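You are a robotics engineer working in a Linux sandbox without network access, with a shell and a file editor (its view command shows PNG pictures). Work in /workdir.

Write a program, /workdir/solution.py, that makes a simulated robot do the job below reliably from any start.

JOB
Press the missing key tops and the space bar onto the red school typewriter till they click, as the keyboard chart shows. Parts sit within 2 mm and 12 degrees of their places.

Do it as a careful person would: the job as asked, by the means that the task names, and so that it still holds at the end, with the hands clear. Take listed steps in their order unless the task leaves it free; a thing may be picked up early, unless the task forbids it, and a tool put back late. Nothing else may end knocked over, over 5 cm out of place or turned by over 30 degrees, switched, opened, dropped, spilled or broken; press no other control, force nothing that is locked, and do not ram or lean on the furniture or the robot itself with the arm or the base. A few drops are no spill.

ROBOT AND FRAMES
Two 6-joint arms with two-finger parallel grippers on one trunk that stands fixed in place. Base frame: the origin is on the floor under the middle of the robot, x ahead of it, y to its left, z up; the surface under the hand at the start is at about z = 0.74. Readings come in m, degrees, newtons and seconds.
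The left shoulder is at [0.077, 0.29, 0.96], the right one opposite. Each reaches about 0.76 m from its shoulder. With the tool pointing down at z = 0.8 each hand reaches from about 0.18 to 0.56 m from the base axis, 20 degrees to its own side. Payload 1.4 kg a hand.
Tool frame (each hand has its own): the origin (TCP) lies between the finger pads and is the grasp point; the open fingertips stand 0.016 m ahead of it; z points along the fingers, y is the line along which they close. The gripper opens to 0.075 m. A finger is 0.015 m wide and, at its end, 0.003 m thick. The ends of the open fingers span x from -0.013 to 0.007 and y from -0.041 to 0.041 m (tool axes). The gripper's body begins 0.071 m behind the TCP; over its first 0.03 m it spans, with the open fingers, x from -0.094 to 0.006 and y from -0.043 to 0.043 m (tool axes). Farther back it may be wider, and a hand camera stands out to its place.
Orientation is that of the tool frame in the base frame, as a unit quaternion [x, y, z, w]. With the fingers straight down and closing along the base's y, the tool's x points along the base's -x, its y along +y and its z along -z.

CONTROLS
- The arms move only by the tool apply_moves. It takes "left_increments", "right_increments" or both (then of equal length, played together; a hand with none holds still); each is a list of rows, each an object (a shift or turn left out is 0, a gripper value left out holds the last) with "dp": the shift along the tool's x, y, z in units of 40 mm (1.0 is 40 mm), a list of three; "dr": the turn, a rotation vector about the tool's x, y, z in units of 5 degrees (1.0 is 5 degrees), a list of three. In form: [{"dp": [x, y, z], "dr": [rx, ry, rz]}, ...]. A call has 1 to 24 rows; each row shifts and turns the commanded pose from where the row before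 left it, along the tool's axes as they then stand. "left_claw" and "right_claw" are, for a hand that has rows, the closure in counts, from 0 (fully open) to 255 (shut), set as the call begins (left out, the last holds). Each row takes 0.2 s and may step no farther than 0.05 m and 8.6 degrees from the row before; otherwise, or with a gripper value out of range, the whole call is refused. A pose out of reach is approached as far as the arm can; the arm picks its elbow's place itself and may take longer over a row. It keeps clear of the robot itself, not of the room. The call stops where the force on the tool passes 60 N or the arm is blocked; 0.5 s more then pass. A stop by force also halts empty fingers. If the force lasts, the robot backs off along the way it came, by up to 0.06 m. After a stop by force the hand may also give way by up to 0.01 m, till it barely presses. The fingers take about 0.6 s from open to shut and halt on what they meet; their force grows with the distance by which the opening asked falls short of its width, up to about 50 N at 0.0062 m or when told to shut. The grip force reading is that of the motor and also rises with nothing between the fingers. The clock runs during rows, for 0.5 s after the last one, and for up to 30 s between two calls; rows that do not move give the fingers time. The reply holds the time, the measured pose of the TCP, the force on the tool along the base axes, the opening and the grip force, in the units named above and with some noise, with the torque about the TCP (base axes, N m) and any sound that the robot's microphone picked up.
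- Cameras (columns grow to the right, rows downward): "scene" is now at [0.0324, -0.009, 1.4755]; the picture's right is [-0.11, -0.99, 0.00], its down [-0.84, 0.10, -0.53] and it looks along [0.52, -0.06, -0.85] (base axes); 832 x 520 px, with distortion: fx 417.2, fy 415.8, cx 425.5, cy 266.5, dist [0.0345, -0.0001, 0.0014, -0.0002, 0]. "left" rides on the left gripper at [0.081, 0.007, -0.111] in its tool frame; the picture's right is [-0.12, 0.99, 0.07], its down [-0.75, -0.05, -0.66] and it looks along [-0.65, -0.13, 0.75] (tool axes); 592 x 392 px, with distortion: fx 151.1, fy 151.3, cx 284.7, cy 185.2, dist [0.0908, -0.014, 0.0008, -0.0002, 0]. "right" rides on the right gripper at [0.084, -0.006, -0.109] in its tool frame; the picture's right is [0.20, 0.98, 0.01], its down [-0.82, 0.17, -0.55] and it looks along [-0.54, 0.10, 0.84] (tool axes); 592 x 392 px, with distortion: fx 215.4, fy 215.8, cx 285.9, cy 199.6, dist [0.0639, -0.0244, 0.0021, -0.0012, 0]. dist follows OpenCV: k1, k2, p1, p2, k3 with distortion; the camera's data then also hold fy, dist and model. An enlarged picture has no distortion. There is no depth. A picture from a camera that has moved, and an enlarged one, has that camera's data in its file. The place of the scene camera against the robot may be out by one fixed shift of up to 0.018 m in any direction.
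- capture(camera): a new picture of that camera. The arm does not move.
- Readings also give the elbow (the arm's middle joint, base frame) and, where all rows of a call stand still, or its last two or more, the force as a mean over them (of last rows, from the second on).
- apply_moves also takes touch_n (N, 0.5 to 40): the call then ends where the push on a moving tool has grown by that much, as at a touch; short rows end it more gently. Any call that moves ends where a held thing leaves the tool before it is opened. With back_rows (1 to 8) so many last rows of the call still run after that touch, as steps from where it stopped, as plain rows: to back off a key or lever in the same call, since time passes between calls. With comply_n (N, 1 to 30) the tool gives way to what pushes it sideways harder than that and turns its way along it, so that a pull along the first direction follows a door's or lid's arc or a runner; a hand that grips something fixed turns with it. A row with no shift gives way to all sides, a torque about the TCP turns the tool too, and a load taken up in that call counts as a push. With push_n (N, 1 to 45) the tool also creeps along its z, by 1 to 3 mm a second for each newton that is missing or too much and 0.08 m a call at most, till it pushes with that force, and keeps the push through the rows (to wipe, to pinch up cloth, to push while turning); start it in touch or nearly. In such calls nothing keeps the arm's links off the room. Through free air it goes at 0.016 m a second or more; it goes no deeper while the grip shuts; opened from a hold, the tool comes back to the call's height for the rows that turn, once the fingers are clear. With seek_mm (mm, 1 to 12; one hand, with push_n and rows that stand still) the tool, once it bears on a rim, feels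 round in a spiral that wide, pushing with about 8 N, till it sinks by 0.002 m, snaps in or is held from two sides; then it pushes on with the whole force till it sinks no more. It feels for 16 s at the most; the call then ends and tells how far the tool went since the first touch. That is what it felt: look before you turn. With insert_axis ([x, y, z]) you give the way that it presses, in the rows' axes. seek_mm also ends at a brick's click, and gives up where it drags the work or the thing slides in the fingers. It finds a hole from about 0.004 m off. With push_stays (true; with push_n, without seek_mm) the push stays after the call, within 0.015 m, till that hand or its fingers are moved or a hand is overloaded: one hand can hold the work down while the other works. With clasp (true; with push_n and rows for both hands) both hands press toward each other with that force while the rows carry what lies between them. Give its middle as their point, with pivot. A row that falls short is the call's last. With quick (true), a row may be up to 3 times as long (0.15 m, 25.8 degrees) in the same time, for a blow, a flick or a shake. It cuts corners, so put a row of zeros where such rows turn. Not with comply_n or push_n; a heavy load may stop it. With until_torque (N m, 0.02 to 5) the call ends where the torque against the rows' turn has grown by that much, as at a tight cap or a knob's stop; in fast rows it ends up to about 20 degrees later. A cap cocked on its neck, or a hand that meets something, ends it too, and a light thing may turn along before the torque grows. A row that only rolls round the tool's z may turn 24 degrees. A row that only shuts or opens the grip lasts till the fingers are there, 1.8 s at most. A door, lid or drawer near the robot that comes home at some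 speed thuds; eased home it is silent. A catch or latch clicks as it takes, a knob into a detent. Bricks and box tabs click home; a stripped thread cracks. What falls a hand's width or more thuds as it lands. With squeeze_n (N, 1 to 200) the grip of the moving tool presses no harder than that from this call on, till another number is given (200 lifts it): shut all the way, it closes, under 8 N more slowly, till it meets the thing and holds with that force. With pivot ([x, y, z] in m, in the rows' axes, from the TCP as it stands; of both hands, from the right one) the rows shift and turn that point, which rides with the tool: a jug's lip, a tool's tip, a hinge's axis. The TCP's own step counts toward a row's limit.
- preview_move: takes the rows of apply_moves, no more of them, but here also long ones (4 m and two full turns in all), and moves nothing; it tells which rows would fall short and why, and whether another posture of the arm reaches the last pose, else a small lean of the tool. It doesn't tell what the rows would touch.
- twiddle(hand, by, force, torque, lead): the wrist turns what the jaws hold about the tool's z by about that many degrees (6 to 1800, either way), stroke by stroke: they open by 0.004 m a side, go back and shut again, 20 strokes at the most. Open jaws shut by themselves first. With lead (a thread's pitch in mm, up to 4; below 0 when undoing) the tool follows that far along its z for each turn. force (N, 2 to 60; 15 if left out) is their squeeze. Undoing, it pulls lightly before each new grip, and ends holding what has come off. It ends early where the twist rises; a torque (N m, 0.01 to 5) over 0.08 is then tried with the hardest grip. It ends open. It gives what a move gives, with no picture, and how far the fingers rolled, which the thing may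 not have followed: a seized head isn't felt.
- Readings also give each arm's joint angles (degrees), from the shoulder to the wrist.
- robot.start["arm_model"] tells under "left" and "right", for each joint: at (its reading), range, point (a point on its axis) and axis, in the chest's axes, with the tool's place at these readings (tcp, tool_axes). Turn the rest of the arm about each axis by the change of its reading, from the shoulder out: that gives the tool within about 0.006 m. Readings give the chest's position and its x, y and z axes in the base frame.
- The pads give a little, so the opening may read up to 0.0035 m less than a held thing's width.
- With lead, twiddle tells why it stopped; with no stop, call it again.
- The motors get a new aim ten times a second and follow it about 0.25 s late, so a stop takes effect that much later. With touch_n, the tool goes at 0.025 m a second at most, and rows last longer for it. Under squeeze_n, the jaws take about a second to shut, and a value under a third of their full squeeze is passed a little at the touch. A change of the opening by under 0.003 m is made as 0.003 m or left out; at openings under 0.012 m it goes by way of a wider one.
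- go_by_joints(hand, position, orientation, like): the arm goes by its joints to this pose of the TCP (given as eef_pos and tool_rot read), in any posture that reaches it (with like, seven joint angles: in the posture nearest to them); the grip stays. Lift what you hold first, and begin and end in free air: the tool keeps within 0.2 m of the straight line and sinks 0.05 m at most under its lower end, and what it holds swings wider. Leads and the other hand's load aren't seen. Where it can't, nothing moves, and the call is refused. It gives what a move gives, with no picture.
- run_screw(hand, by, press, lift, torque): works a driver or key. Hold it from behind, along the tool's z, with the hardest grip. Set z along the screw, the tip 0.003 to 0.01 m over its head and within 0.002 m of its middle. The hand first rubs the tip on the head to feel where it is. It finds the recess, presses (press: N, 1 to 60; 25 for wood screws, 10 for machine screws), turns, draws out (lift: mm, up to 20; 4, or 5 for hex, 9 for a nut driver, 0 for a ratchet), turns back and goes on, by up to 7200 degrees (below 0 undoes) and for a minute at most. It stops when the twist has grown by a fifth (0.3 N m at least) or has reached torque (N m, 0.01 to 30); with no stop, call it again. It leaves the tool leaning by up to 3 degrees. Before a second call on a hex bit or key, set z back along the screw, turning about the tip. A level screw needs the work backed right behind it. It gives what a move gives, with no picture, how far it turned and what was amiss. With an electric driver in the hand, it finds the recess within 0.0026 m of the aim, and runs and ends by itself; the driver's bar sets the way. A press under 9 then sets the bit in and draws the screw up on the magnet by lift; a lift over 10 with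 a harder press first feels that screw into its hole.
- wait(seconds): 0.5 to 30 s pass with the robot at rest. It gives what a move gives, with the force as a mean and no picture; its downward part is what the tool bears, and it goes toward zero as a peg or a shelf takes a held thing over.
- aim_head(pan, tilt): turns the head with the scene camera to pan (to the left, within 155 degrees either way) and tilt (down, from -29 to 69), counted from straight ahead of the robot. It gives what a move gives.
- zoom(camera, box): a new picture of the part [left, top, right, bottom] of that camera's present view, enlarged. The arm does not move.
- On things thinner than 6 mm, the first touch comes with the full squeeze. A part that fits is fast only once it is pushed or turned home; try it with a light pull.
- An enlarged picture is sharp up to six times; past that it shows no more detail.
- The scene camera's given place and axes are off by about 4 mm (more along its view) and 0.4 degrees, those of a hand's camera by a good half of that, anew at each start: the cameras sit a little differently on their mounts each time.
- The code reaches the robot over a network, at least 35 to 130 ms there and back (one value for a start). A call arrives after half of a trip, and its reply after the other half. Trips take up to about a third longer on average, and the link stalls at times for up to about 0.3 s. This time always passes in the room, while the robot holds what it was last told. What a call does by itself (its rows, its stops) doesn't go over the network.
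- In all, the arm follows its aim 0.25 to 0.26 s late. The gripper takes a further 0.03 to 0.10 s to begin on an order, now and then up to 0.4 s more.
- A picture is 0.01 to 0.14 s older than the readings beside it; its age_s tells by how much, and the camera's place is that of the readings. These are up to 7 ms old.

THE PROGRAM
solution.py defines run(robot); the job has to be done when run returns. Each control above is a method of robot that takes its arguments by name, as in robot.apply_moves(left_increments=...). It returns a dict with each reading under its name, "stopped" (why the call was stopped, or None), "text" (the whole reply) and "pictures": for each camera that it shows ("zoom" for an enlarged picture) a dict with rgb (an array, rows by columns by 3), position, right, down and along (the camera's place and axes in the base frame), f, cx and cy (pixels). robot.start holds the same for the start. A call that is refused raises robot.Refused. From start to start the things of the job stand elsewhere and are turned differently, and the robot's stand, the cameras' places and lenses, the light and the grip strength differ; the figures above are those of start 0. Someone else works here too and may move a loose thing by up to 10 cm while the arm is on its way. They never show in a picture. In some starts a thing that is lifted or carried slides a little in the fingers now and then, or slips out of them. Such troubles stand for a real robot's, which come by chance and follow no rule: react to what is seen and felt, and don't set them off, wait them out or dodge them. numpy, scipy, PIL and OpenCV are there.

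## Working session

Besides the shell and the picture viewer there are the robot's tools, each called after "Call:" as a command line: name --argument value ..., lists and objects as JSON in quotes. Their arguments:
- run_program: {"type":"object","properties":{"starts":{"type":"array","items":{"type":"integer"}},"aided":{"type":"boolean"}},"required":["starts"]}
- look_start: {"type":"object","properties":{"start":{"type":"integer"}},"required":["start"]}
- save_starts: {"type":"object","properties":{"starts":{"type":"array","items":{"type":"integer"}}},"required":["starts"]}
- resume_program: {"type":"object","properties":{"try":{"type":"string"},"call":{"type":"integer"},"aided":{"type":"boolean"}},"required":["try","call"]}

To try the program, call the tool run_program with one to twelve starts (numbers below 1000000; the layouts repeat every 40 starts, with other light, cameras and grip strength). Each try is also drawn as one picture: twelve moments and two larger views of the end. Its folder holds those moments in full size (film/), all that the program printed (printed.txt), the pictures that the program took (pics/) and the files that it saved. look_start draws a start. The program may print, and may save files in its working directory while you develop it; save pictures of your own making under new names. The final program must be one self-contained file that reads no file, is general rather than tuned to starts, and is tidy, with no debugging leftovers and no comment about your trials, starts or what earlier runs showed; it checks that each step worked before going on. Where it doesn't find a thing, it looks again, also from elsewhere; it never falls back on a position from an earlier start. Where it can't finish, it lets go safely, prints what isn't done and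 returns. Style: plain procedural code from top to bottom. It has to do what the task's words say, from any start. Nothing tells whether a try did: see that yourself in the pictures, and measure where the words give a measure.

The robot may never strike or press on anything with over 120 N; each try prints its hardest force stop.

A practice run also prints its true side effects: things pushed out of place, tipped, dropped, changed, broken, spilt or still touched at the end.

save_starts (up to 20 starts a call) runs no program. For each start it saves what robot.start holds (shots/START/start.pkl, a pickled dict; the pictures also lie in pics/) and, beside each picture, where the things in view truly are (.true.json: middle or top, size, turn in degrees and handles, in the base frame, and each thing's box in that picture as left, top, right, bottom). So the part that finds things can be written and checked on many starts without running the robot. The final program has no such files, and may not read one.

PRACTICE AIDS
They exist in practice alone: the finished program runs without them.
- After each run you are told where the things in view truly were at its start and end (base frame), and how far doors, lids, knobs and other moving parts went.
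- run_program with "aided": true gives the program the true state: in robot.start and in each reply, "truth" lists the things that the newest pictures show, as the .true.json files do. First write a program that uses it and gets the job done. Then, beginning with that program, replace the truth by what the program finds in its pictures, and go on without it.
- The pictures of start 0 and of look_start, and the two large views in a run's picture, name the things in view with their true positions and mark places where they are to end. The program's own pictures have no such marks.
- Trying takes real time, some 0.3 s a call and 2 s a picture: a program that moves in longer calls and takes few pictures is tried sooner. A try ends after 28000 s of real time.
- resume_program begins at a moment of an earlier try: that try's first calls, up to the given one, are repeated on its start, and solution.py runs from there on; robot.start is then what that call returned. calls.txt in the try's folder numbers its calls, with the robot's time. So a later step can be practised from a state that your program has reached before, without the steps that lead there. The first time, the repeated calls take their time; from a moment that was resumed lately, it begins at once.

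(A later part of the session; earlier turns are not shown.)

Call:
run_program --starts '[138,145,146,151,135,140,144,149,150,73,157,123]' --aided true

```text
start 138: the program ran to its end; ended at 2080 s after 2117 calls; force stops 0; side effects: none; picture: runs/042_start138/film.png
truly, at the start (base frame, m): red school typewriter middle [0.559, -0.072, 0.816], turned -86.0 degrees; space bar middle [0.556, -0.366, 0.761], turned 88.0 degrees; letter a key top middle [0.431, -0.361, 0.761], turned -92.0 degrees; letter s key top middle [0.469, 0.241, 0.761], turned -82.0 degrees; letter d key top middle [0.392, 0.182, 0.761], turned -82.0 degrees; letter f key top middle [0.471, -0.411, 0.761], turned -92.0 degrees; letter g key top middle [0.44, 0.14, 0.761], turned -82.0 degrees; letter h key top middle [0.429, -0.409, 0.761], turned -92.0 degrees; letter j key top middle [0.473, -0.363, 0.761], turned -92.0 degrees; letter k key top middle [0.482, 0.146, 0.761], turned -82.0 degrees; letter l key top middle [0.427, 0.235, 0.761], turned -82.0 degrees; letter z key top middle [0.399, 0.135, 0.761], turned -82.0 degrees; letter x key top middle [0.514, -0.365, 0.761], turned -92.0 degrees; letter c key top middle [0.475, -0.315, 0.761], turned -92.0 degrees; letter v key top middle [0.386, 0.23, 0.761], turned -82.0 degrees; letter b key top middle [0.516, -0.317, 0.761], turned -92.0 degrees
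truly, at the end (base frame, m): red school typewriter middle [0.559, -0.072, 0.816], turned -86.0 degrees; space bar middle [0.437, -0.096, 0.775], turned 94.0 degrees; letter a key top middle [0.505, 0.097, 0.745], turned -74.0 degrees; letter s key top middle [0.47, -0.024, 0.786], turned -86.0 degrees; letter d key top middle [0.471, -0.042, 0.786], turned -86.0 degrees; letter f key top middle [0.472, -0.06, 0.786], turned -86.0 degrees; letter g key top middle [0.093, 0.133, 0.051], turned -122.0 degrees; letter h key top middle [0.475, -0.097, 0.786], turned -86.0 degrees; letter j key top middle [0.476, -0.115, 0.786], turned -87.0 degrees; letter k key top middle [0.477, -0.133, 0.786], turned -86.0 degrees; letter l key top middle [0.479, -0.151, 0.786], turned -86.0 degrees; letter z key top middle [0.451, -0.013, 0.778], turned -87.0 degrees; letter x key top middle [0.452, -0.032, 0.778], turned -86.0 degrees; letter c key top middle [0.453, -0.05, 0.778], turned -86.0 degrees; letter v key top middle [0.454, -0.069, 0.778], turned -86.0 degrees; letter b key top middle [0.455, -0.087, 0.778], turned -89.0 degrees
Not fitted: G (it fell and was not found)
Not fitted: A (it fell and could not be picked up)

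start 145: the program ran to its end; ended at 1967 s after 2073 calls; force stops 0; side effects: top a on the floor; picture: runs/042_start145/film.png
truly, at the start (base frame, m): red school typewriter middle [0.591, -0.09, 0.81], turned -113.0 degrees; space bar middle [0.46, -0.391, 0.76], turned 82.0 degrees; letter a key top middle [0.344, -0.375, 0.759], turned -98.0 degrees; letter s key top middle [0.509, 0.23, 0.759], turned -77.0 degrees; letter d key top middle [0.443, 0.169, 0.759], turned -77.0 degrees; letter f key top middle [0.377, -0.425, 0.759], turned -98.0 degrees; letter g key top middle [0.491, 0.134, 0.759], turned -77.0 degrees; letter h key top middle [0.338, -0.419, 0.759], turned -98.0 degrees; letter j key top middle [0.383, -0.381, 0.759], turned -98.0 degrees; letter k key top middle [0.529, 0.143, 0.759], turned -77.0 degrees; letter l key top middle [0.471, 0.221, 0.759], turned -77.0 degrees; letter z key top middle [0.453, 0.126, 0.759], turned -77.0 degrees; letter x key top middle [0.421, -0.386, 0.759], turned -98.0 degrees; letter c key top middle [0.389, -0.336, 0.759], turned -98.0 degrees; letter v key top middle [0.433, 0.212, 0.759], turned -77.0 degrees; letter b key top middle [0.427, -0.342, 0.759], turned -98.0 degrees
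truly, at the end (base frame, m): red school typewriter middle [0.601, -0.092, 0.81], turned -114.0 degrees; space bar middle [0.49, -0.059, 0.772], turned 66.0 degrees; letter s key top middle [0.549, -0.014, 0.783], turned -114.0 degrees; letter d key top middle [0.542, -0.03, 0.783], turned -114.0 degrees; letter f key top middle [0.535, -0.045, 0.783], turned -114.0 degrees; letter g key top middle [0.528, -0.061, 0.783], turned -115.0 degrees; letter h key top middle [0.521, -0.076, 0.783], turned -114.0 degrees; letter j key top middle [0.515, -0.092, 0.783], turned -118.0 degrees; letter k key top middle [0.508, -0.107, 0.783], turned -114.0 degrees; letter l key top middle [0.501, -0.123, 0.783], turned -115.0 degrees; letter z key top middle [0.538, 0.003, 0.775], turned -114.0 degrees; letter x key top middle [0.531, -0.013, 0.775], turned -115.0 degrees; letter c key top middle [0.524, -0.028, 0.775], turned -115.0 degrees; letter v key top middle [0.517, -0.044, 0.775], turned -114.0 degrees; letter b key top middle [0.51, -0.06, 0.775], turned -114.0 degrees; letter n key top middle [0.502, -0.076, 0.775], turned -114.0 degrees
Not fitted: A (it slipped from the fingers)

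start 146: the program ran to its end; ended at 1736 s after 1660 calls; force stops 0; side effects: none; picture: runs/042_start146/film.png
truly, at the start (base frame, m): red school typewriter middle [0.5, 0.053, 0.816], turned -77.0 degrees; space bar middle [0.514, -0.227, 0.762], turned -75.0 degrees; letter a key top middle [0.395, -0.26, 0.762], turned -75.0 degrees; letter s key top middle [0.433, 0.351, 0.762], turned -102.0 degrees; letter d key top middle [0.343, 0.322, 0.762], turned -102.0 degrees; letter f key top middle [0.447, -0.295, 0.762], turned -75.0 degrees; letter g key top middle [0.373, 0.267, 0.762], turned -102.0 degrees; letter h key top middle [0.407, -0.305, 0.762], turned -75.0 degrees; letter j key top middle [0.435, -0.249, 0.762], turned -75.0 degrees; letter k key top middle [0.414, 0.259, 0.762], turned -102.0 degrees; letter l key top middle [0.393, 0.36, 0.762], turned -102.0 degrees; letter z key top middle [0.333, 0.276, 0.762], turned -102.0 degrees; letter x key top middle [0.474, -0.238, 0.762], turned -75.0 degrees; letter c key top middle [0.422, -0.204, 0.762], turned -75.0 degrees; letter v key top middle [0.352, 0.368, 0.762], turned -102.0 degrees; letter b key top middle [0.462, -0.193, 0.762], turned -75.0 degrees
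truly, at the end (base frame, m): red school typewriter middle [0.5, 0.053, 0.816], turned -76.0 degrees; space bar middle [0.386, 0.009, 0.776], turned -76.0 degrees; letter a key top middle [0.402, 0.102, 0.787], turned -74.0 degrees; letter s key top middle [0.406, 0.084, 0.787], turned -77.0 degrees; letter d key top middle [0.41, 0.067, 0.787], turned -78.0 degrees; letter f key top middle [0.415, 0.05, 0.787], turned -76.0 degrees; letter g key top middle [0.419, 0.032, 0.787], turned -76.0 degrees; letter h key top middle [0.423, 0.015, 0.787], turned -77.0 degrees; letter j key top middle [0.427, -0.003, 0.787], turned -76.0 degrees; letter k key top middle [0.432, -0.02, 0.787], turned -76.0 degrees; letter l key top middle [0.436, -0.038, 0.787], turned -78.0 degrees; letter z key top middle [0.386, 0.092, 0.778], turned -75.0 degrees; letter x key top middle [0.39, 0.074, 0.778], turned -76.0 degrees; letter c key top middle [0.394, 0.056, 0.778], turned -75.0 degrees; letter v key top middle [0.398, 0.038, 0.778], turned -76.0 degrees; letter b key top middle [0.403, 0.021, 0.778], turned -76.0 degrees

start 151: the program ran to its end; ended at 2068 s after 2044 calls; force stops 0; side effects: none; picture: runs/042_start151/film.png
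truly, at the start (base frame, m): red school typewriter middle [0.537, -0.017, 0.814], turned -92.0 degrees; space bar middle [0.438, -0.298, 0.764], turned 104.0 degrees; letter a key top middle [0.325, -0.326, 0.763], turned -76.0 degrees; letter s key top middle [0.464, 0.336, 0.763], turned -77.0 degrees; letter d key top middle [0.398, 0.275, 0.763], turned -77.0 degrees; letter f key top middle [0.373, -0.36, 0.763], turned -76.0 degrees; letter g key top middle [0.446, 0.241, 0.763], turned -77.0 degrees; letter h key top middle [0.335, -0.369, 0.763], turned -76.0 degrees; letter j key top middle [0.362, -0.316, 0.763], turned -76.0 degrees; letter k key top middle [0.484, 0.25, 0.763], turned -77.0 degrees; letter l key top middle [0.426, 0.328, 0.763], turned -77.0 degrees; letter z key top middle [0.408, 0.232, 0.763], turned -77.0 degrees; letter x key top middle [0.4, -0.307, 0.763], turned -76.0 degrees; letter c key top middle [0.352, -0.273, 0.763], turned -76.0 degrees; letter v key top middle [0.388, 0.319, 0.763], turned -77.0 degrees; letter b key top middle [0.39, -0.264, 0.763], turned -76.0 degrees
truly, at the end (base frame, m): red school typewriter middle [0.538, -0.017, 0.814], turned -92.0 degrees; space bar middle [0.422, -0.027, 0.776], turned -92.0 degrees; letter a key top middle [0.461, 0.053, 0.787], turned -89.0 degrees; letter s key top middle [0.46, 0.036, 0.787], turned -93.0 degrees; letter d key top middle [0.459, 0.019, 0.787], turned -92.0 degrees; letter f key top middle [0.459, 0.002, 0.787], turned -92.0 degrees; letter g key top middle [0.458, -0.015, 0.787], turned -92.0 degrees; letter h key top middle [0.458, -0.032, 0.787], turned -92.0 degrees; letter j key top middle [0.457, -0.049, 0.787], turned -92.0 degrees; letter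 k key top middle [0.457, -0.066, 0.787], turned -91.0 degrees; letter l key top middle [0.456, -0.082, 0.787], turned -92.0 degrees; letter z key top middle [0.443, 0.048, 0.779], turned -91.0 degrees; letter x key top middle [0.443, 0.03, 0.779], turned -92.0 degrees; letter c key top middle [0.442, 0.013, 0.779], turned -92.0 degrees; letter v key top middle [0.441, -0.004, 0.779], turned -92.0 degrees; letter b key top middle [0.441, -0.021, 0.779], turned -93.0 degrees
Not fitted: K (it fell and could not be picked up)

start 135: the program ran to its end; ended at 1667 s after 1614 calls; force stops 0; side effects: none; picture: runs/042_start135/film.png
truly, at the start (base frame, m): red school typewriter middle [0.628, -0.007, 0.821], turned -103.0 degrees; space bar middle [0.558, -0.317, 0.768], turned 69.0 degrees; letter s key top middle [0.554, 0.344, 0.768], turned -90.0 degrees; letter d key top middle [0.474, 0.297, 0.768], turned -90.0 degrees; letter f key top middle [0.467, -0.332, 0.768], turned -111.0 degrees; letter g key top middle [0.514, 0.251, 0.768], turned -90.0 degrees; letter k key top middle [0.555, 0.252, 0.768], turned -90.0 degrees; letter l key top middle [0.514, 0.343, 0.768], turned -90.0 degrees; letter z key top middle [0.474, 0.251, 0.768], turned -90.0 degrees; letter c key top middle [0.499, -0.246, 0.768], turned -111.0 degrees; letter v key top middle [0.473, 0.343, 0.768], turned -90.0 degrees; letter b key top middle [0.537, -0.26, 0.768], turned -111.0 degrees; letter n key top middle [0.554, 0.298, 0.768], turned -90.0 degrees; shift key top middle [0.514, 0.297, 0.768], turned -90.0 degrees; shift key top middle [0.504, -0.346, 0.768], turned -111.0 degrees; key top rack middle [0.494, -0.293, 0.757], turned -111.0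 degrees
truly, at the end (base frame, m): red school typewriter middle [0.628, -0.008, 0.821], turned -102.0 degrees; space bar middle [0.509, 0.003, 0.781], turned 78.0 degrees; letter a key top middle [0.562, 0.078, 0.793], turned -101.0 degrees; letter s key top middle [0.559, 0.061, 0.793], turned -102.0 degrees; letter d key top middle [0.555, 0.043, 0.793], turned -103.0 degrees; letter f key top middle [0.551, 0.026, 0.793], turned -101.0 degrees; letter g key top middle [0.548, 0.009, 0.793], turned -102.0 degrees; letter h key top middle [0.544, -0.008, 0.793], turned -102.0 degrees; letter j key top middle [0.54, -0.025, 0.793], turned -103.0 degrees; letter k key top middle [0.536, -0.042, 0.793], turned -101.0 degrees; letter l key top middle [0.533, -0.059, 0.793], turned -102.0 degrees; letter z key top middle [0.544, 0.076, 0.784], turned -102.0 degrees; letter x key top middle [0.54, 0.058, 0.784], turned -102.0 degrees; letter c key top middle [0.536, 0.041, 0.784], turned -101.0 degrees; letter v key top middle [0.532, 0.023, 0.784], turned -102.0 degrees; letter b key top middle [0.528, 0.006, 0.784], turned -103.0 degrees

start 140: the program ran to its end; ended at 1042 s after 902 calls; force stops 0; side effects: none; picture: runs/042_start140/film.png
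truly, at the start (base frame, m): red school typewriter middle [0.659, -0.094, 0.82], turned -95.0 degrees; space bar middle [0.58, -0.384, 0.766], turned 91.0 degrees; letter a key top middle [0.455, -0.385, 0.765], turned -89.0 degrees; letter s key top middle [0.599, 0.246, 0.765], turned -114.0 degrees; letter d key top middle [0.503, 0.236, 0.765], turned -114.0 degrees; letter f key top middle [0.497, -0.433, 0.765], turned -89.0 degrees; letter g key top middle [0.522, 0.175, 0.765], turned -114.0 degrees; letter h key top middle [0.455, -0.433, 0.765], turned -89.0 degrees; letter j key top middle [0.497, -0.385, 0.765], turned -89.0 degrees; letter k key top middle [0.561, 0.158, 0.765], turned -114.0 degrees; letter l key top middle [0.561, 0.263, 0.765], turned -114.0 degrees; letter z key top middle [0.484, 0.192, 0.765], turned -114.0 degrees; letter x key top middle [0.539, -0.384, 0.765], turned -89.0 degrees; letter c key top middle [0.496, -0.337, 0.765], turned -89.0 degrees; letter v key top middle [0.522, 0.279, 0.765], turned -114.0 degrees; letter b key top middle [0.538, -0.336, 0.765], turned -89.0 degrees
truly, at the end (base frame, m): red school typewriter middle [0.599, -0.069, 0.82], turned -103.0 degrees; space bar middle [0.475, -0.056, 0.779], turned -103.0 degrees; letter a key top middle [0.532, 0.021, 0.791], turned -103.0 degrees; letter s key top middle [0.528, 0.003, 0.791], turned -103.0 degrees; letter d key top middle [0.523, -0.015, 0.791], turned -103.0 degrees; letter f key top middle [0.519, -0.033, 0.791], turned -104.0 degrees; letter g key top middle [0.515, -0.05, 0.791], turned -103.0 degrees; letter h key top middle [0.511, -0.068, 0.791], turned -106.0 degrees; letter j key top middle [0.507, -0.086, 0.791], turned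 -104.0 degrees; letter k key top middle [0.503, -0.104, 0.791], turned -103.0 degrees; letter l key top middle [0.499, -0.121, 0.791], turned -103.0 degrees; letter z key top middle [0.512, 0.019, 0.782], turned -103.0 degrees; letter x key top middle [0.508, 0.001, 0.782], turned -103.0 degrees; letter c key top middle [0.504, -0.017, 0.782], turned -104.0 degrees; letter v key top middle [0.5, -0.036, 0.782], turned -104.0 degrees; letter b key top middle [0.495, -0.054, 0.782], turned -103.0 degrees

start 144: the program ran to its end; ended at 3972 s after 4146 calls; force stops 0; side effects: top shift l on the floor; picture: runs/042_start144/film.png
truly, at the start (base frame, m): red school typewriter middle [0.648, 0.129, 0.814], turned -99.0 degrees; space bar middle [0.629, -0.203, 0.763], turned -80.0 degrees; letter a key top middle [0.514, -0.223, 0.763], turned -80.0 degrees; letter s key top middle [0.531, 0.432, 0.763], turned -63.0 degrees; letter d key top middle [0.481, 0.357, 0.763], turned -63.0 degrees; letter f key top middle [0.56, -0.261, 0.763], turned -80.0 degrees; letter g key top middle [0.536, 0.335, 0.763], turned -63.0 degrees; letter h key top middle [0.522, -0.267, 0.763], turned -80.0 degrees; letter j key top middle [0.553, -0.217, 0.763], turned -80.0 degrees; letter k key top middle [0.571, 0.352, 0.763], turned -63.0 degrees; letter l key top middle [0.496, 0.414, 0.763], turned -63.0 degrees; letter z key top middle [0.501, 0.317, 0.763], turned -63.0 degrees; letter x key top middle [0.591, -0.21, 0.763], turned -80.0 degrees; letter c key top middle [0.545, -0.173, 0.763], turned -80.0 degrees; letter v key top middle [0.461, 0.397, 0.763], turned -63.0 degrees; letter b key top middle [0.583, -0.166, 0.763], turned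 -80.0 degrees
truly, at the end (base frame, m): red school typewriter middle [0.647, 0.129, 0.814], turned -99.0 degrees; space bar middle [0.629, -0.203, 0.763], turned -80.0 degrees; letter a key top middle [0.514, -0.223, 0.763], turned -80.0 degrees; letter s key top middle [0.577, 0.191, 0.787], turned -99.0 degrees; letter d key top middle [0.574, 0.175, 0.787], turned -99.0 degrees; letter f key top middle [0.56, -0.261, 0.763], turned -80.0 degrees; letter g key top middle [0.474, 0.368, 0.759], turned -92.0 degrees; letter h key top middle [0.522, -0.267, 0.763], turned -80.0 degrees; letter j key top middle [0.553, -0.217, 0.763], turned -80.0 degrees; letter k key top middle [0.519, 0.081, 0.756], turned -98.0 degrees; letter l key top middle [0.417, 0.535, 0.75], turned 45.0 degrees; letter z key top middle [0.562, 0.205, 0.778], turned -94.0 degrees; letter x key top middle [0.591, -0.21, 0.763], turned -80.0 degrees; letter c key top middle [0.545, -0.173, 0.763], turned -80.0 degrees; letter v key top middle [0.545, 0.361, 0.757], turned -59.0 degrees; letter b key top middle [0.583, -0.166, 0.763], turned -80.0 degrees
Not fitted: space bar (it is out of reach)
Not fitted: M (it is out of reach)
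Not fitted: B (it is out of reach)
Not fitted: V (it fell, and how it lies could not be made out)
Not fitted: C (it is out of reach)
Not fitted: X (it is out of reach)
Not fitted: SHIFT (it slipped from the fingers)
Not fitted: L (it fell, and how it lies could not be made out)
Not fitted: K (it fell and could not be picked up)
Not fitted: J (it is out of reach)
Not fitted: H (it is out of reach)
Not fitted: G (it fell, and how it lies could not be made out)
Not fitted: F (it is out of reach)
Not fitted: A (it is out of reach)

start 149: the program ran to its end; ended at 861 s after 786 calls; force stops 0; side effects: none; picture: runs/042_start149/film.png
truly, at the start (base frame, m): red school typewriter middle [0.654, -0.085, 0.802], turned -96.0 degrees; space bar middle [0.549, -0.341, 0.752], turned 105.0 degrees; letter a key top middle [0.436, -0.372, 0.751], turned -75.0 degrees; letter s key top middle [0.606, 0.192, 0.751], turned -104.0 degrees; letter d key top middle [0.519, 0.168, 0.751], turned -104.0 degrees; letter f key top middle [0.485, -0.405, 0.751], turned -75.0 degrees; letter g key top middle [0.546, 0.115, 0.751], turned -104.0 degrees; letter h key top middle [0.448, -0.415, 0.751], turned -75.0 degrees; letter j key top middle [0.473, -0.362, 0.751], turned -75.0 degrees; letter k key top middle [0.584, 0.105, 0.751], turned -104.0 degrees; letter l key top middle [0.568, 0.201, 0.751], turned -104.0 degrees; letter z key top middle [0.509, 0.124, 0.751], turned -104.0 degrees; letter x key top middle [0.511, -0.352, 0.751], turned -75.0 degrees; letter c key top middle [0.462, -0.319, 0.751], turned -75.0 degrees; letter v key top middle [0.53, 0.211, 0.751], turned -104.0 degrees; letter b key top middle [0.499, -0.309, 0.751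], turned -75.0 degrees
truly, at the end (base frame, m): red school typewriter middle [0.602, -0.073, 0.802], turned -99.0 degrees; space bar middle [0.486, -0.069, 0.764], turned -99.0 degrees; letter a key top middle [0.534, 0.006, 0.775], turned -99.0 degrees; letter s key top middle [0.531, -0.011, 0.775], turned -99.0 degrees; letter d key top middle [0.528, -0.028, 0.775], turned -99.0 degrees; letter f key top middle [0.526, -0.044, 0.775], turned -100.0 degrees; letter g key top middle [0.523, -0.061, 0.775], turned -99.0 degrees; letter h key top middle [0.521, -0.078, 0.775], turned -99.0 degrees; letter j key top middle [0.518, -0.095, 0.775], turned -99.0 degrees; letter k key top middle [0.515, -0.111, 0.775], turned -99.0 degrees; letter l key top middle [0.513, -0.128, 0.775], turned -99.0 degrees; letter z key top middle [0.516, 0.003, 0.767], turned -100.0 degrees; letter x key top middle [0.513, -0.014, 0.767], turned -99.0 degrees; letter c key top middle [0.51, -0.031, 0.767], turned -99.0 degrees; letter v key top middle [0.508, -0.048, 0.767], turned -99.0 degrees; letter b key top middle [0.505, -0.065, 0.767], turned -99.0 degrees

start 150: the program ran to its end; ended at 1008 s after 913 calls; force stops 0; side effects: none; picture: runs/042_start150/film.png
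truly, at the start (base frame, m): red school typewriter middle [0.637, 0.102, 0.821], turned -66.0 degrees; space bar middle [0.603, -0.268, 0.769], turned 76.0 degrees; letter a key top middle [0.486, -0.24, 0.768], turned -104.0 degrees; letter s key top middle [0.535, 0.41, 0.768], turned -95.0 degrees; letter d key top middle [0.451, 0.371, 0.768], turned -95.0 degrees; letter f key top middle [0.514, -0.294, 0.768], turned -104.0 degrees; letter g key top middle [0.487, 0.322, 0.768], turned -95.0 degrees; letter h key top middle [0.475, -0.285, 0.768], turned -104.0 degrees; letter j key top middle [0.525, -0.25, 0.768], turned -104.0 degrees; letter k key top middle [0.527, 0.318, 0.768], turned -95.0 degrees; letter l key top middle [0.495, 0.413, 0.768], turned -95.0 degrees; letter x key top middle [0.564, -0.259, 0.768], turned -104.0 degrees; letter c key top middle [0.536, -0.205, 0.768], turned -104.0 degrees; letter v key top middle [0.455, 0.416, 0.768], turned -95.0 degrees; letter b key top middle [0.575, -0.214, 0.768], turned -104.0 degrees; letter n key top middle [0.531, 0.364, 0.768], turned -95.0 degrees
truly, at the end (base frame, m): red school typewriter middle [0.587, 0.115, 0.821], turned -77.0 degrees; space bar middle [0.475, 0.075, 0.782], turned 103.0 degrees; letter a key top middle [0.492, 0.165, 0.793], turned -79.0 degrees; letter s key top middle [0.496, 0.148, 0.793], turned -77.0 degrees; letter d key top middle [0.5, 0.131, 0.793], turned -77.0 degrees; letter f key top middle [0.504, 0.114, 0.793], turned -77.0 degrees; letter g key top middle [0.508, 0.097, 0.793], turned -77.0 degrees; letter h key top middle [0.511, 0.08, 0.793], turned -77.0 degrees; letter j key top middle [0.515, 0.063, 0.793], turned -78.0 degrees; letter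 k key top middle [0.519, 0.046, 0.793], turned -75.0 degrees; letter l key top middle [0.523, 0.029, 0.793], turned -76.0 degrees; letter z key top middle [0.476, 0.155, 0.785], turned -77.0 degrees; letter x key top middle [0.48, 0.138, 0.785], turned -77.0 degrees; letter c key top middle [0.484, 0.12, 0.785], turned -78.0 degrees; letter v key top middle [0.488, 0.103, 0.785], turned -77.0 degrees; letter b key top middle [0.492, 0.086, 0.785], turned -77.0 degrees

start 73: the program ran to its end; ended at 2077 s after 1742 calls; force stops 1, the hardest at 66 N; side effects: none; picture: runs/042_start73/film.png
truly, at the start (base frame, m): red school typewriter middle [0.608, 0.033, 0.809], turned 103.0 degrees; space bar middle [0.428, -0.315, 0.756], turned -89.0 degrees; letter a key top middle [0.305, -0.318, 0.755], turned -89.0 degrees; letter s key top middle [0.37, 0.325, 0.755], turned -89.0 degrees; letter d key top middle [0.289, 0.276, 0.755], turned -89.0 degrees; letter f key top middle [0.347, -0.364, 0.755], turned -89.0 degrees; letter g key top middle [0.331, 0.23, 0.755], turned -89.0 degrees; letter h key top middle [0.306, -0.365, 0.755], turned -89.0 degrees; letter j key top middle [0.346, -0.317, 0.755], turned -89.0 degrees; letter k key top middle [0.372, 0.231, 0.755], turned -89.0 degrees; letter l key top middle [0.329, 0.324, 0.755], turned -89.0 degrees; letter z key top middle [0.29, 0.229, 0.755], turned -89.0 degrees; letter x key top middle [0.387, -0.316, 0.755], turned -89.0 degrees; letter c key top middle [0.345, -0.27, 0.755], turned -89.0 degrees; letter v key top middle [0.288, 0.323, 0.755], turned -89.0 degrees; letter b key top middle [0.386, -0.269, 0.755], turned -89.0 degrees
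truly, at the end (base frame, m): red school typewriter middle [0.498, -0.092, 0.809], turned -113.0 degrees; space bar middle [0.38, -0.059, 0.769], turned 67.0 degrees; letter a key top middle [0.448, 0.006, 0.781], turned -113.0 degrees; letter s key top middle [0.441, -0.011, 0.781], turned -113.0 degrees; letter d key top middle [0.434, -0.027, 0.781], turned -113.0 degrees; letter f key top middle [0.427, -0.044, 0.781], turned -113.0 degrees; letter g key top middle [0.421, -0.06, 0.781], turned -113.0 degrees; letter h key top middle [0.414, -0.077, 0.781], turned -111.0 degrees; letter j key top middle [0.407, -0.093, 0.781], turned -112.0 degrees; letter k key top middle [0.4, -0.11, 0.781], turned -113.0 degrees; letter l key top middle [0.393, -0.126, 0.781], turned -113.0 degrees; letter z key top middle [0.429, 0.007, 0.772], turned -112.0 degrees; letter x key top middle [0.422, -0.009, 0.772], turned -113.0 degrees; letter c key top middle [0.415, -0.026, 0.772], turned -114.0 degrees; letter v key top middle [0.408, -0.043, 0.772], turned -117.0 degrees; letter b key top middle [0.401, -0.06, 0.772], turned -113.0 degrees

start 157: the program ran to its end; ended at 957 s after 917 calls; force stops 0; side effects: none; picture: runs/042_start157/film.png
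truly, at the start (base frame, m): red school typewriter middle [0.653, -0.027, 0.809], turned 179.0 degrees; space bar middle [0.495, -0.315, 0.756], turned 88.0 degrees; letter a key top middle [0.373, -0.31, 0.755], turned -92.0 degrees; letter s key top middle [0.502, 0.298, 0.755], turned -107.0 degrees; letter d key top middle [0.41, 0.277, 0.755], turned -107.0 degrees; letter f key top middle [0.412, -0.358, 0.755], turned -92.0 degrees; letter g key top middle [0.435, 0.221, 0.755], turned -107.0 degrees; letter h key top middle [0.371, -0.356, 0.755], turned -92.0 degrees; letter j key top middle [0.414, -0.312, 0.755], turned -92.0 degrees; letter k key top middle [0.474, 0.209, 0.755], turned -107.0 degrees; letter l key top middle [0.463, 0.31, 0.755], turned -107.0 degrees; letter z key top middle [0.397, 0.233, 0.755], turned -107.0 degrees; letter x key top middle [0.454, -0.313, 0.755], turned -92.0 degrees; letter c key top middle [0.415, -0.265, 0.755], turned -92.0 degrees; letter v key top middle [0.424, 0.322, 0.755], turned -107.0 degrees; letter b key top middle [0.456, -0.267, 0.755], turned -92.0 degrees
truly, at the end (base frame, m): red school typewriter middle [0.531, -0.042, 0.809], turned -120.0 degrees; space bar middle [0.42, 0.005, 0.769], turned 60.0 degrees; letter a key top middle [0.495, 0.06, 0.781], turned -120.0 degrees; letter s key top middle [0.486, 0.045, 0.781], turned -120.0 degrees; letter d key top middle [0.477, 0.029, 0.781], turned -121.0 degrees; letter f key top middle [0.468, 0.014, 0.781], turned -119.0 degrees; letter g key top middle [0.459, -0.001, 0.781], turned -120.0 degrees; letter h key top middle [0.451, -0.016, 0.781], turned -119.0 degrees; letter j key top middle [0.442, -0.032, 0.781], turned -120.0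 degrees; letter k key top middle [0.433, -0.047, 0.781], turned -120.0 degrees; letter l key top middle [0.424, -0.062, 0.781], turned -120.0 degrees; letter z key top middle [0.476, 0.064, 0.772], turned -120.0 degrees; letter x key top middle [0.467, 0.048, 0.772], turned -120.0 degrees; letter c key top middle [0.458, 0.033, 0.772], turned -119.0 degrees; letter v key top middle [0.449, 0.017, 0.772], turned -120.0 degrees; letter b key top middle [0.44, 0.002, 0.772], turned -121.0 degrees

start 123: the program ran to its end; ended at 1709 s after 1673 calls; force stops 1, the hardest at 147 N; side effects: none; picture: runs/042_start123/film.png
truly, at the start (base frame, m): red school typewriter middle [0.583, 0.052, 0.805], turned 175.0 degrees; space bar middle [0.459, -0.236, 0.753], turned 100.0 degrees; letter a key top middle [0.34, -0.256, 0.752], turned -80.0 degrees; letter s key top middle [0.417, 0.406, 0.752], turned -93.0 degrees; letter d key top middle [0.334, 0.365, 0.752], turned -93.0 degrees; letter f key top middle [0.387, -0.294, 0.752], turned -80.0 degrees; letter g key top middle [0.372, 0.317, 0.752], turned -93.0 degrees; letter h key top middle [0.348, -0.301, 0.752], turned -80.0 degrees; letter j key top middle [0.38, -0.249, 0.752], turned -80.0 degrees; letter k key top middle [0.412, 0.315, 0.752], turned -93.0 degrees; letter l key top middle [0.377, 0.408, 0.752], turned -93.0 degrees; letter z key top middle [0.332, 0.319, 0.752], turned -93.0 degrees; letter x key top middle [0.419, -0.242, 0.752], turned -80.0 degrees; letter c key top middle [0.372, -0.204, 0.752], turned -80.0 degrees; letter v key top middle [0.337, 0.411, 0.752], turned -93.0 degrees; letter b key top middle [0.412, -0.197, 0.752], turned -80.0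 degrees
truly, at the end (base frame, m): red school typewriter middle [0.463, 0.042, 0.805], turned -100.0 degrees; space bar middle [0.344, 0.047, 0.766], turned 81.0 degrees; letter a key top middle [0.393, 0.123, 0.777], turned -99.0 degrees; letter s key top middle [0.391, 0.106, 0.777], turned -100.0 degrees; letter d key top middle [0.388, 0.089, 0.777], turned -100.0 degrees; letter f key top middle [0.595, -0.198, 0.739], turned 102.0 degrees; letter g key top middle [0.382, 0.055, 0.777], turned -99.0 degrees; letter h key top middle [0.379, 0.037, 0.777], turned -100.0 degrees; letter j key top middle [0.376, 0.02, 0.777], turned -100.0 degrees; letter k key top middle [0.374, 0.003, 0.777], turned -100.0 degrees; letter l key top middle [0.371, -0.014, 0.777], turned -100.0 degrees; letter z key top middle [0.375, 0.121, 0.769], turned -99.0 degrees; letter x key top middle [0.372, 0.103, 0.769], turned -100.0 degrees; letter c key top middle [0.369, 0.085, 0.769], turned -100.0 degrees; letter v key top middle [0.366, 0.068, 0.769], turned -100.0 degrees; letter b key top middle [0.363, 0.05, 0.769], turned -99.0 degrees
Not fitted: F (it fell and could not be picked up)
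```

```bash
cd /workdir && ls && wc -l dev/p*.py && ls -d runs/042* tries/042* 2>/dev/null; cat dev/lg.sh; cat dev/sm.py
```

```text
__pycache__
dev
mos.py
pics
runs
shots
show.py
solution.py
start0
tmp
  167 dev/p0.py
  213 dev/p1.py
  154 dev/p2.py
  224 dev/p3.py
  110 dev/p4.py
  245 dev/p5.py
  236 dev/p6.py
  171 dev/p7.py
  136 dev/p9.py
 1656 total
runs/042_start123
runs/042_start135
runs/042_start138
runs/042_start140
runs/042_start144
runs/042_start145
runs/042_start146
runs/042_start149
runs/042_start150
runs/042_start151
runs/042_start157
runs/042_start73
#!/bin/bash
awk -v a=$2 -v b=$3 '$1+0>=a && $1+0<=b' /workdir/runs/$1/log.txt | sed -E "s/ +/ /g; s/\[ /[/g; s/ \]/]/g; s/'stopped': //; s/stopped in row [0-9]+ \([a-z]+ hand\)://; s/the (left|right) tool went since the first touch/went/" | cut -c1-${4:-150}
import sys,re,glob
for run in sys.argv[1:]:
  for d in sorted(glob.glob('/workdir/runs/%s/log.txt'%run)):
    t=open(d).read();ok=0;fs=[];out=[];seq=[]
    for b in re.split(r'\n(?= *[\d.]+ (?:PART|PRESS|STROKES|FETCH))',t)[1:]:
        m=re.match(r' *([\d.]+) (PART|PRESS) (space bar|\S+) (\S)\S+ (\S+) (\S+) (\S+)',b)
        snd=re.findall(r"heard'?:? '?([a-z, ]+)",b);sb=re.findall(r'SETBACK (.*)',b);ns=re.findall(r'#(\d+)',b) or ['?']
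        if not m:
            if (sb or 'FETCH' in b) and len(out)<7: out.append('  '+b.strip()[:22]+' #%s-%s '%(ns[0],ns[-1])+' '.join(re.findall(r'(?:seek|lie) #\d+ (\S+)',b))+' '+'; '.join(sb))
            continue
        low=re.findall(r'lower (\S+) \[ *(\S+) +(\S+) +(\S+?) *\]',b);pu=re.findall(r'pushed .* (\d+)\n',b+'\n');ins=re.findall(r'inspect #\d+ (\S+) .* (\S+)\n',b+'\n')
        if m[2]=='PRESS' and 'SEATED' in b: fs.append(pu[-1] if pu else '8' if 'touched' in b else '-')
        if 'gripped' in b: seq.append(m[3][:2]+('' if abs(float(m[6]))<1 else "'"))
        if sb==['practice drop'] or not sb and 'pop' not in snd and len(low)<=2 and 'limit' not in b and all(float(i[0])>.7 for i in ins): continue
        o='  %s %s %s %s q%.0f l%.0f #%s-%s '%(m[1],m[2],m[3],m[4],float(m[6]),float(m[7]),ns[0],ns[-1])+' '.join([*re.findall(r'opening (\S+)',b)[:1],*['%s:%.1f'%(x[0],float(x[3])) for x in low],*re.findall(r'limit at \d+',b)[:1],','.join(snd),*sb,*['i%s/%s'%i for i in ins]])
        if len(out)<9 and (not out or o.split()[1:4]!=out[-1].split()[1:4]): out.append(o)
    print('==',d.split('/')[-2],*re.findall(r'\d size (\S+)\n',t),'drags',t.count(' at handle'),' '.join(seq),'|',' '.join('%sx%d'%(f,fs.count(f)) for f in sorted(set(fs))));out and print('\n'.join(out))
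```

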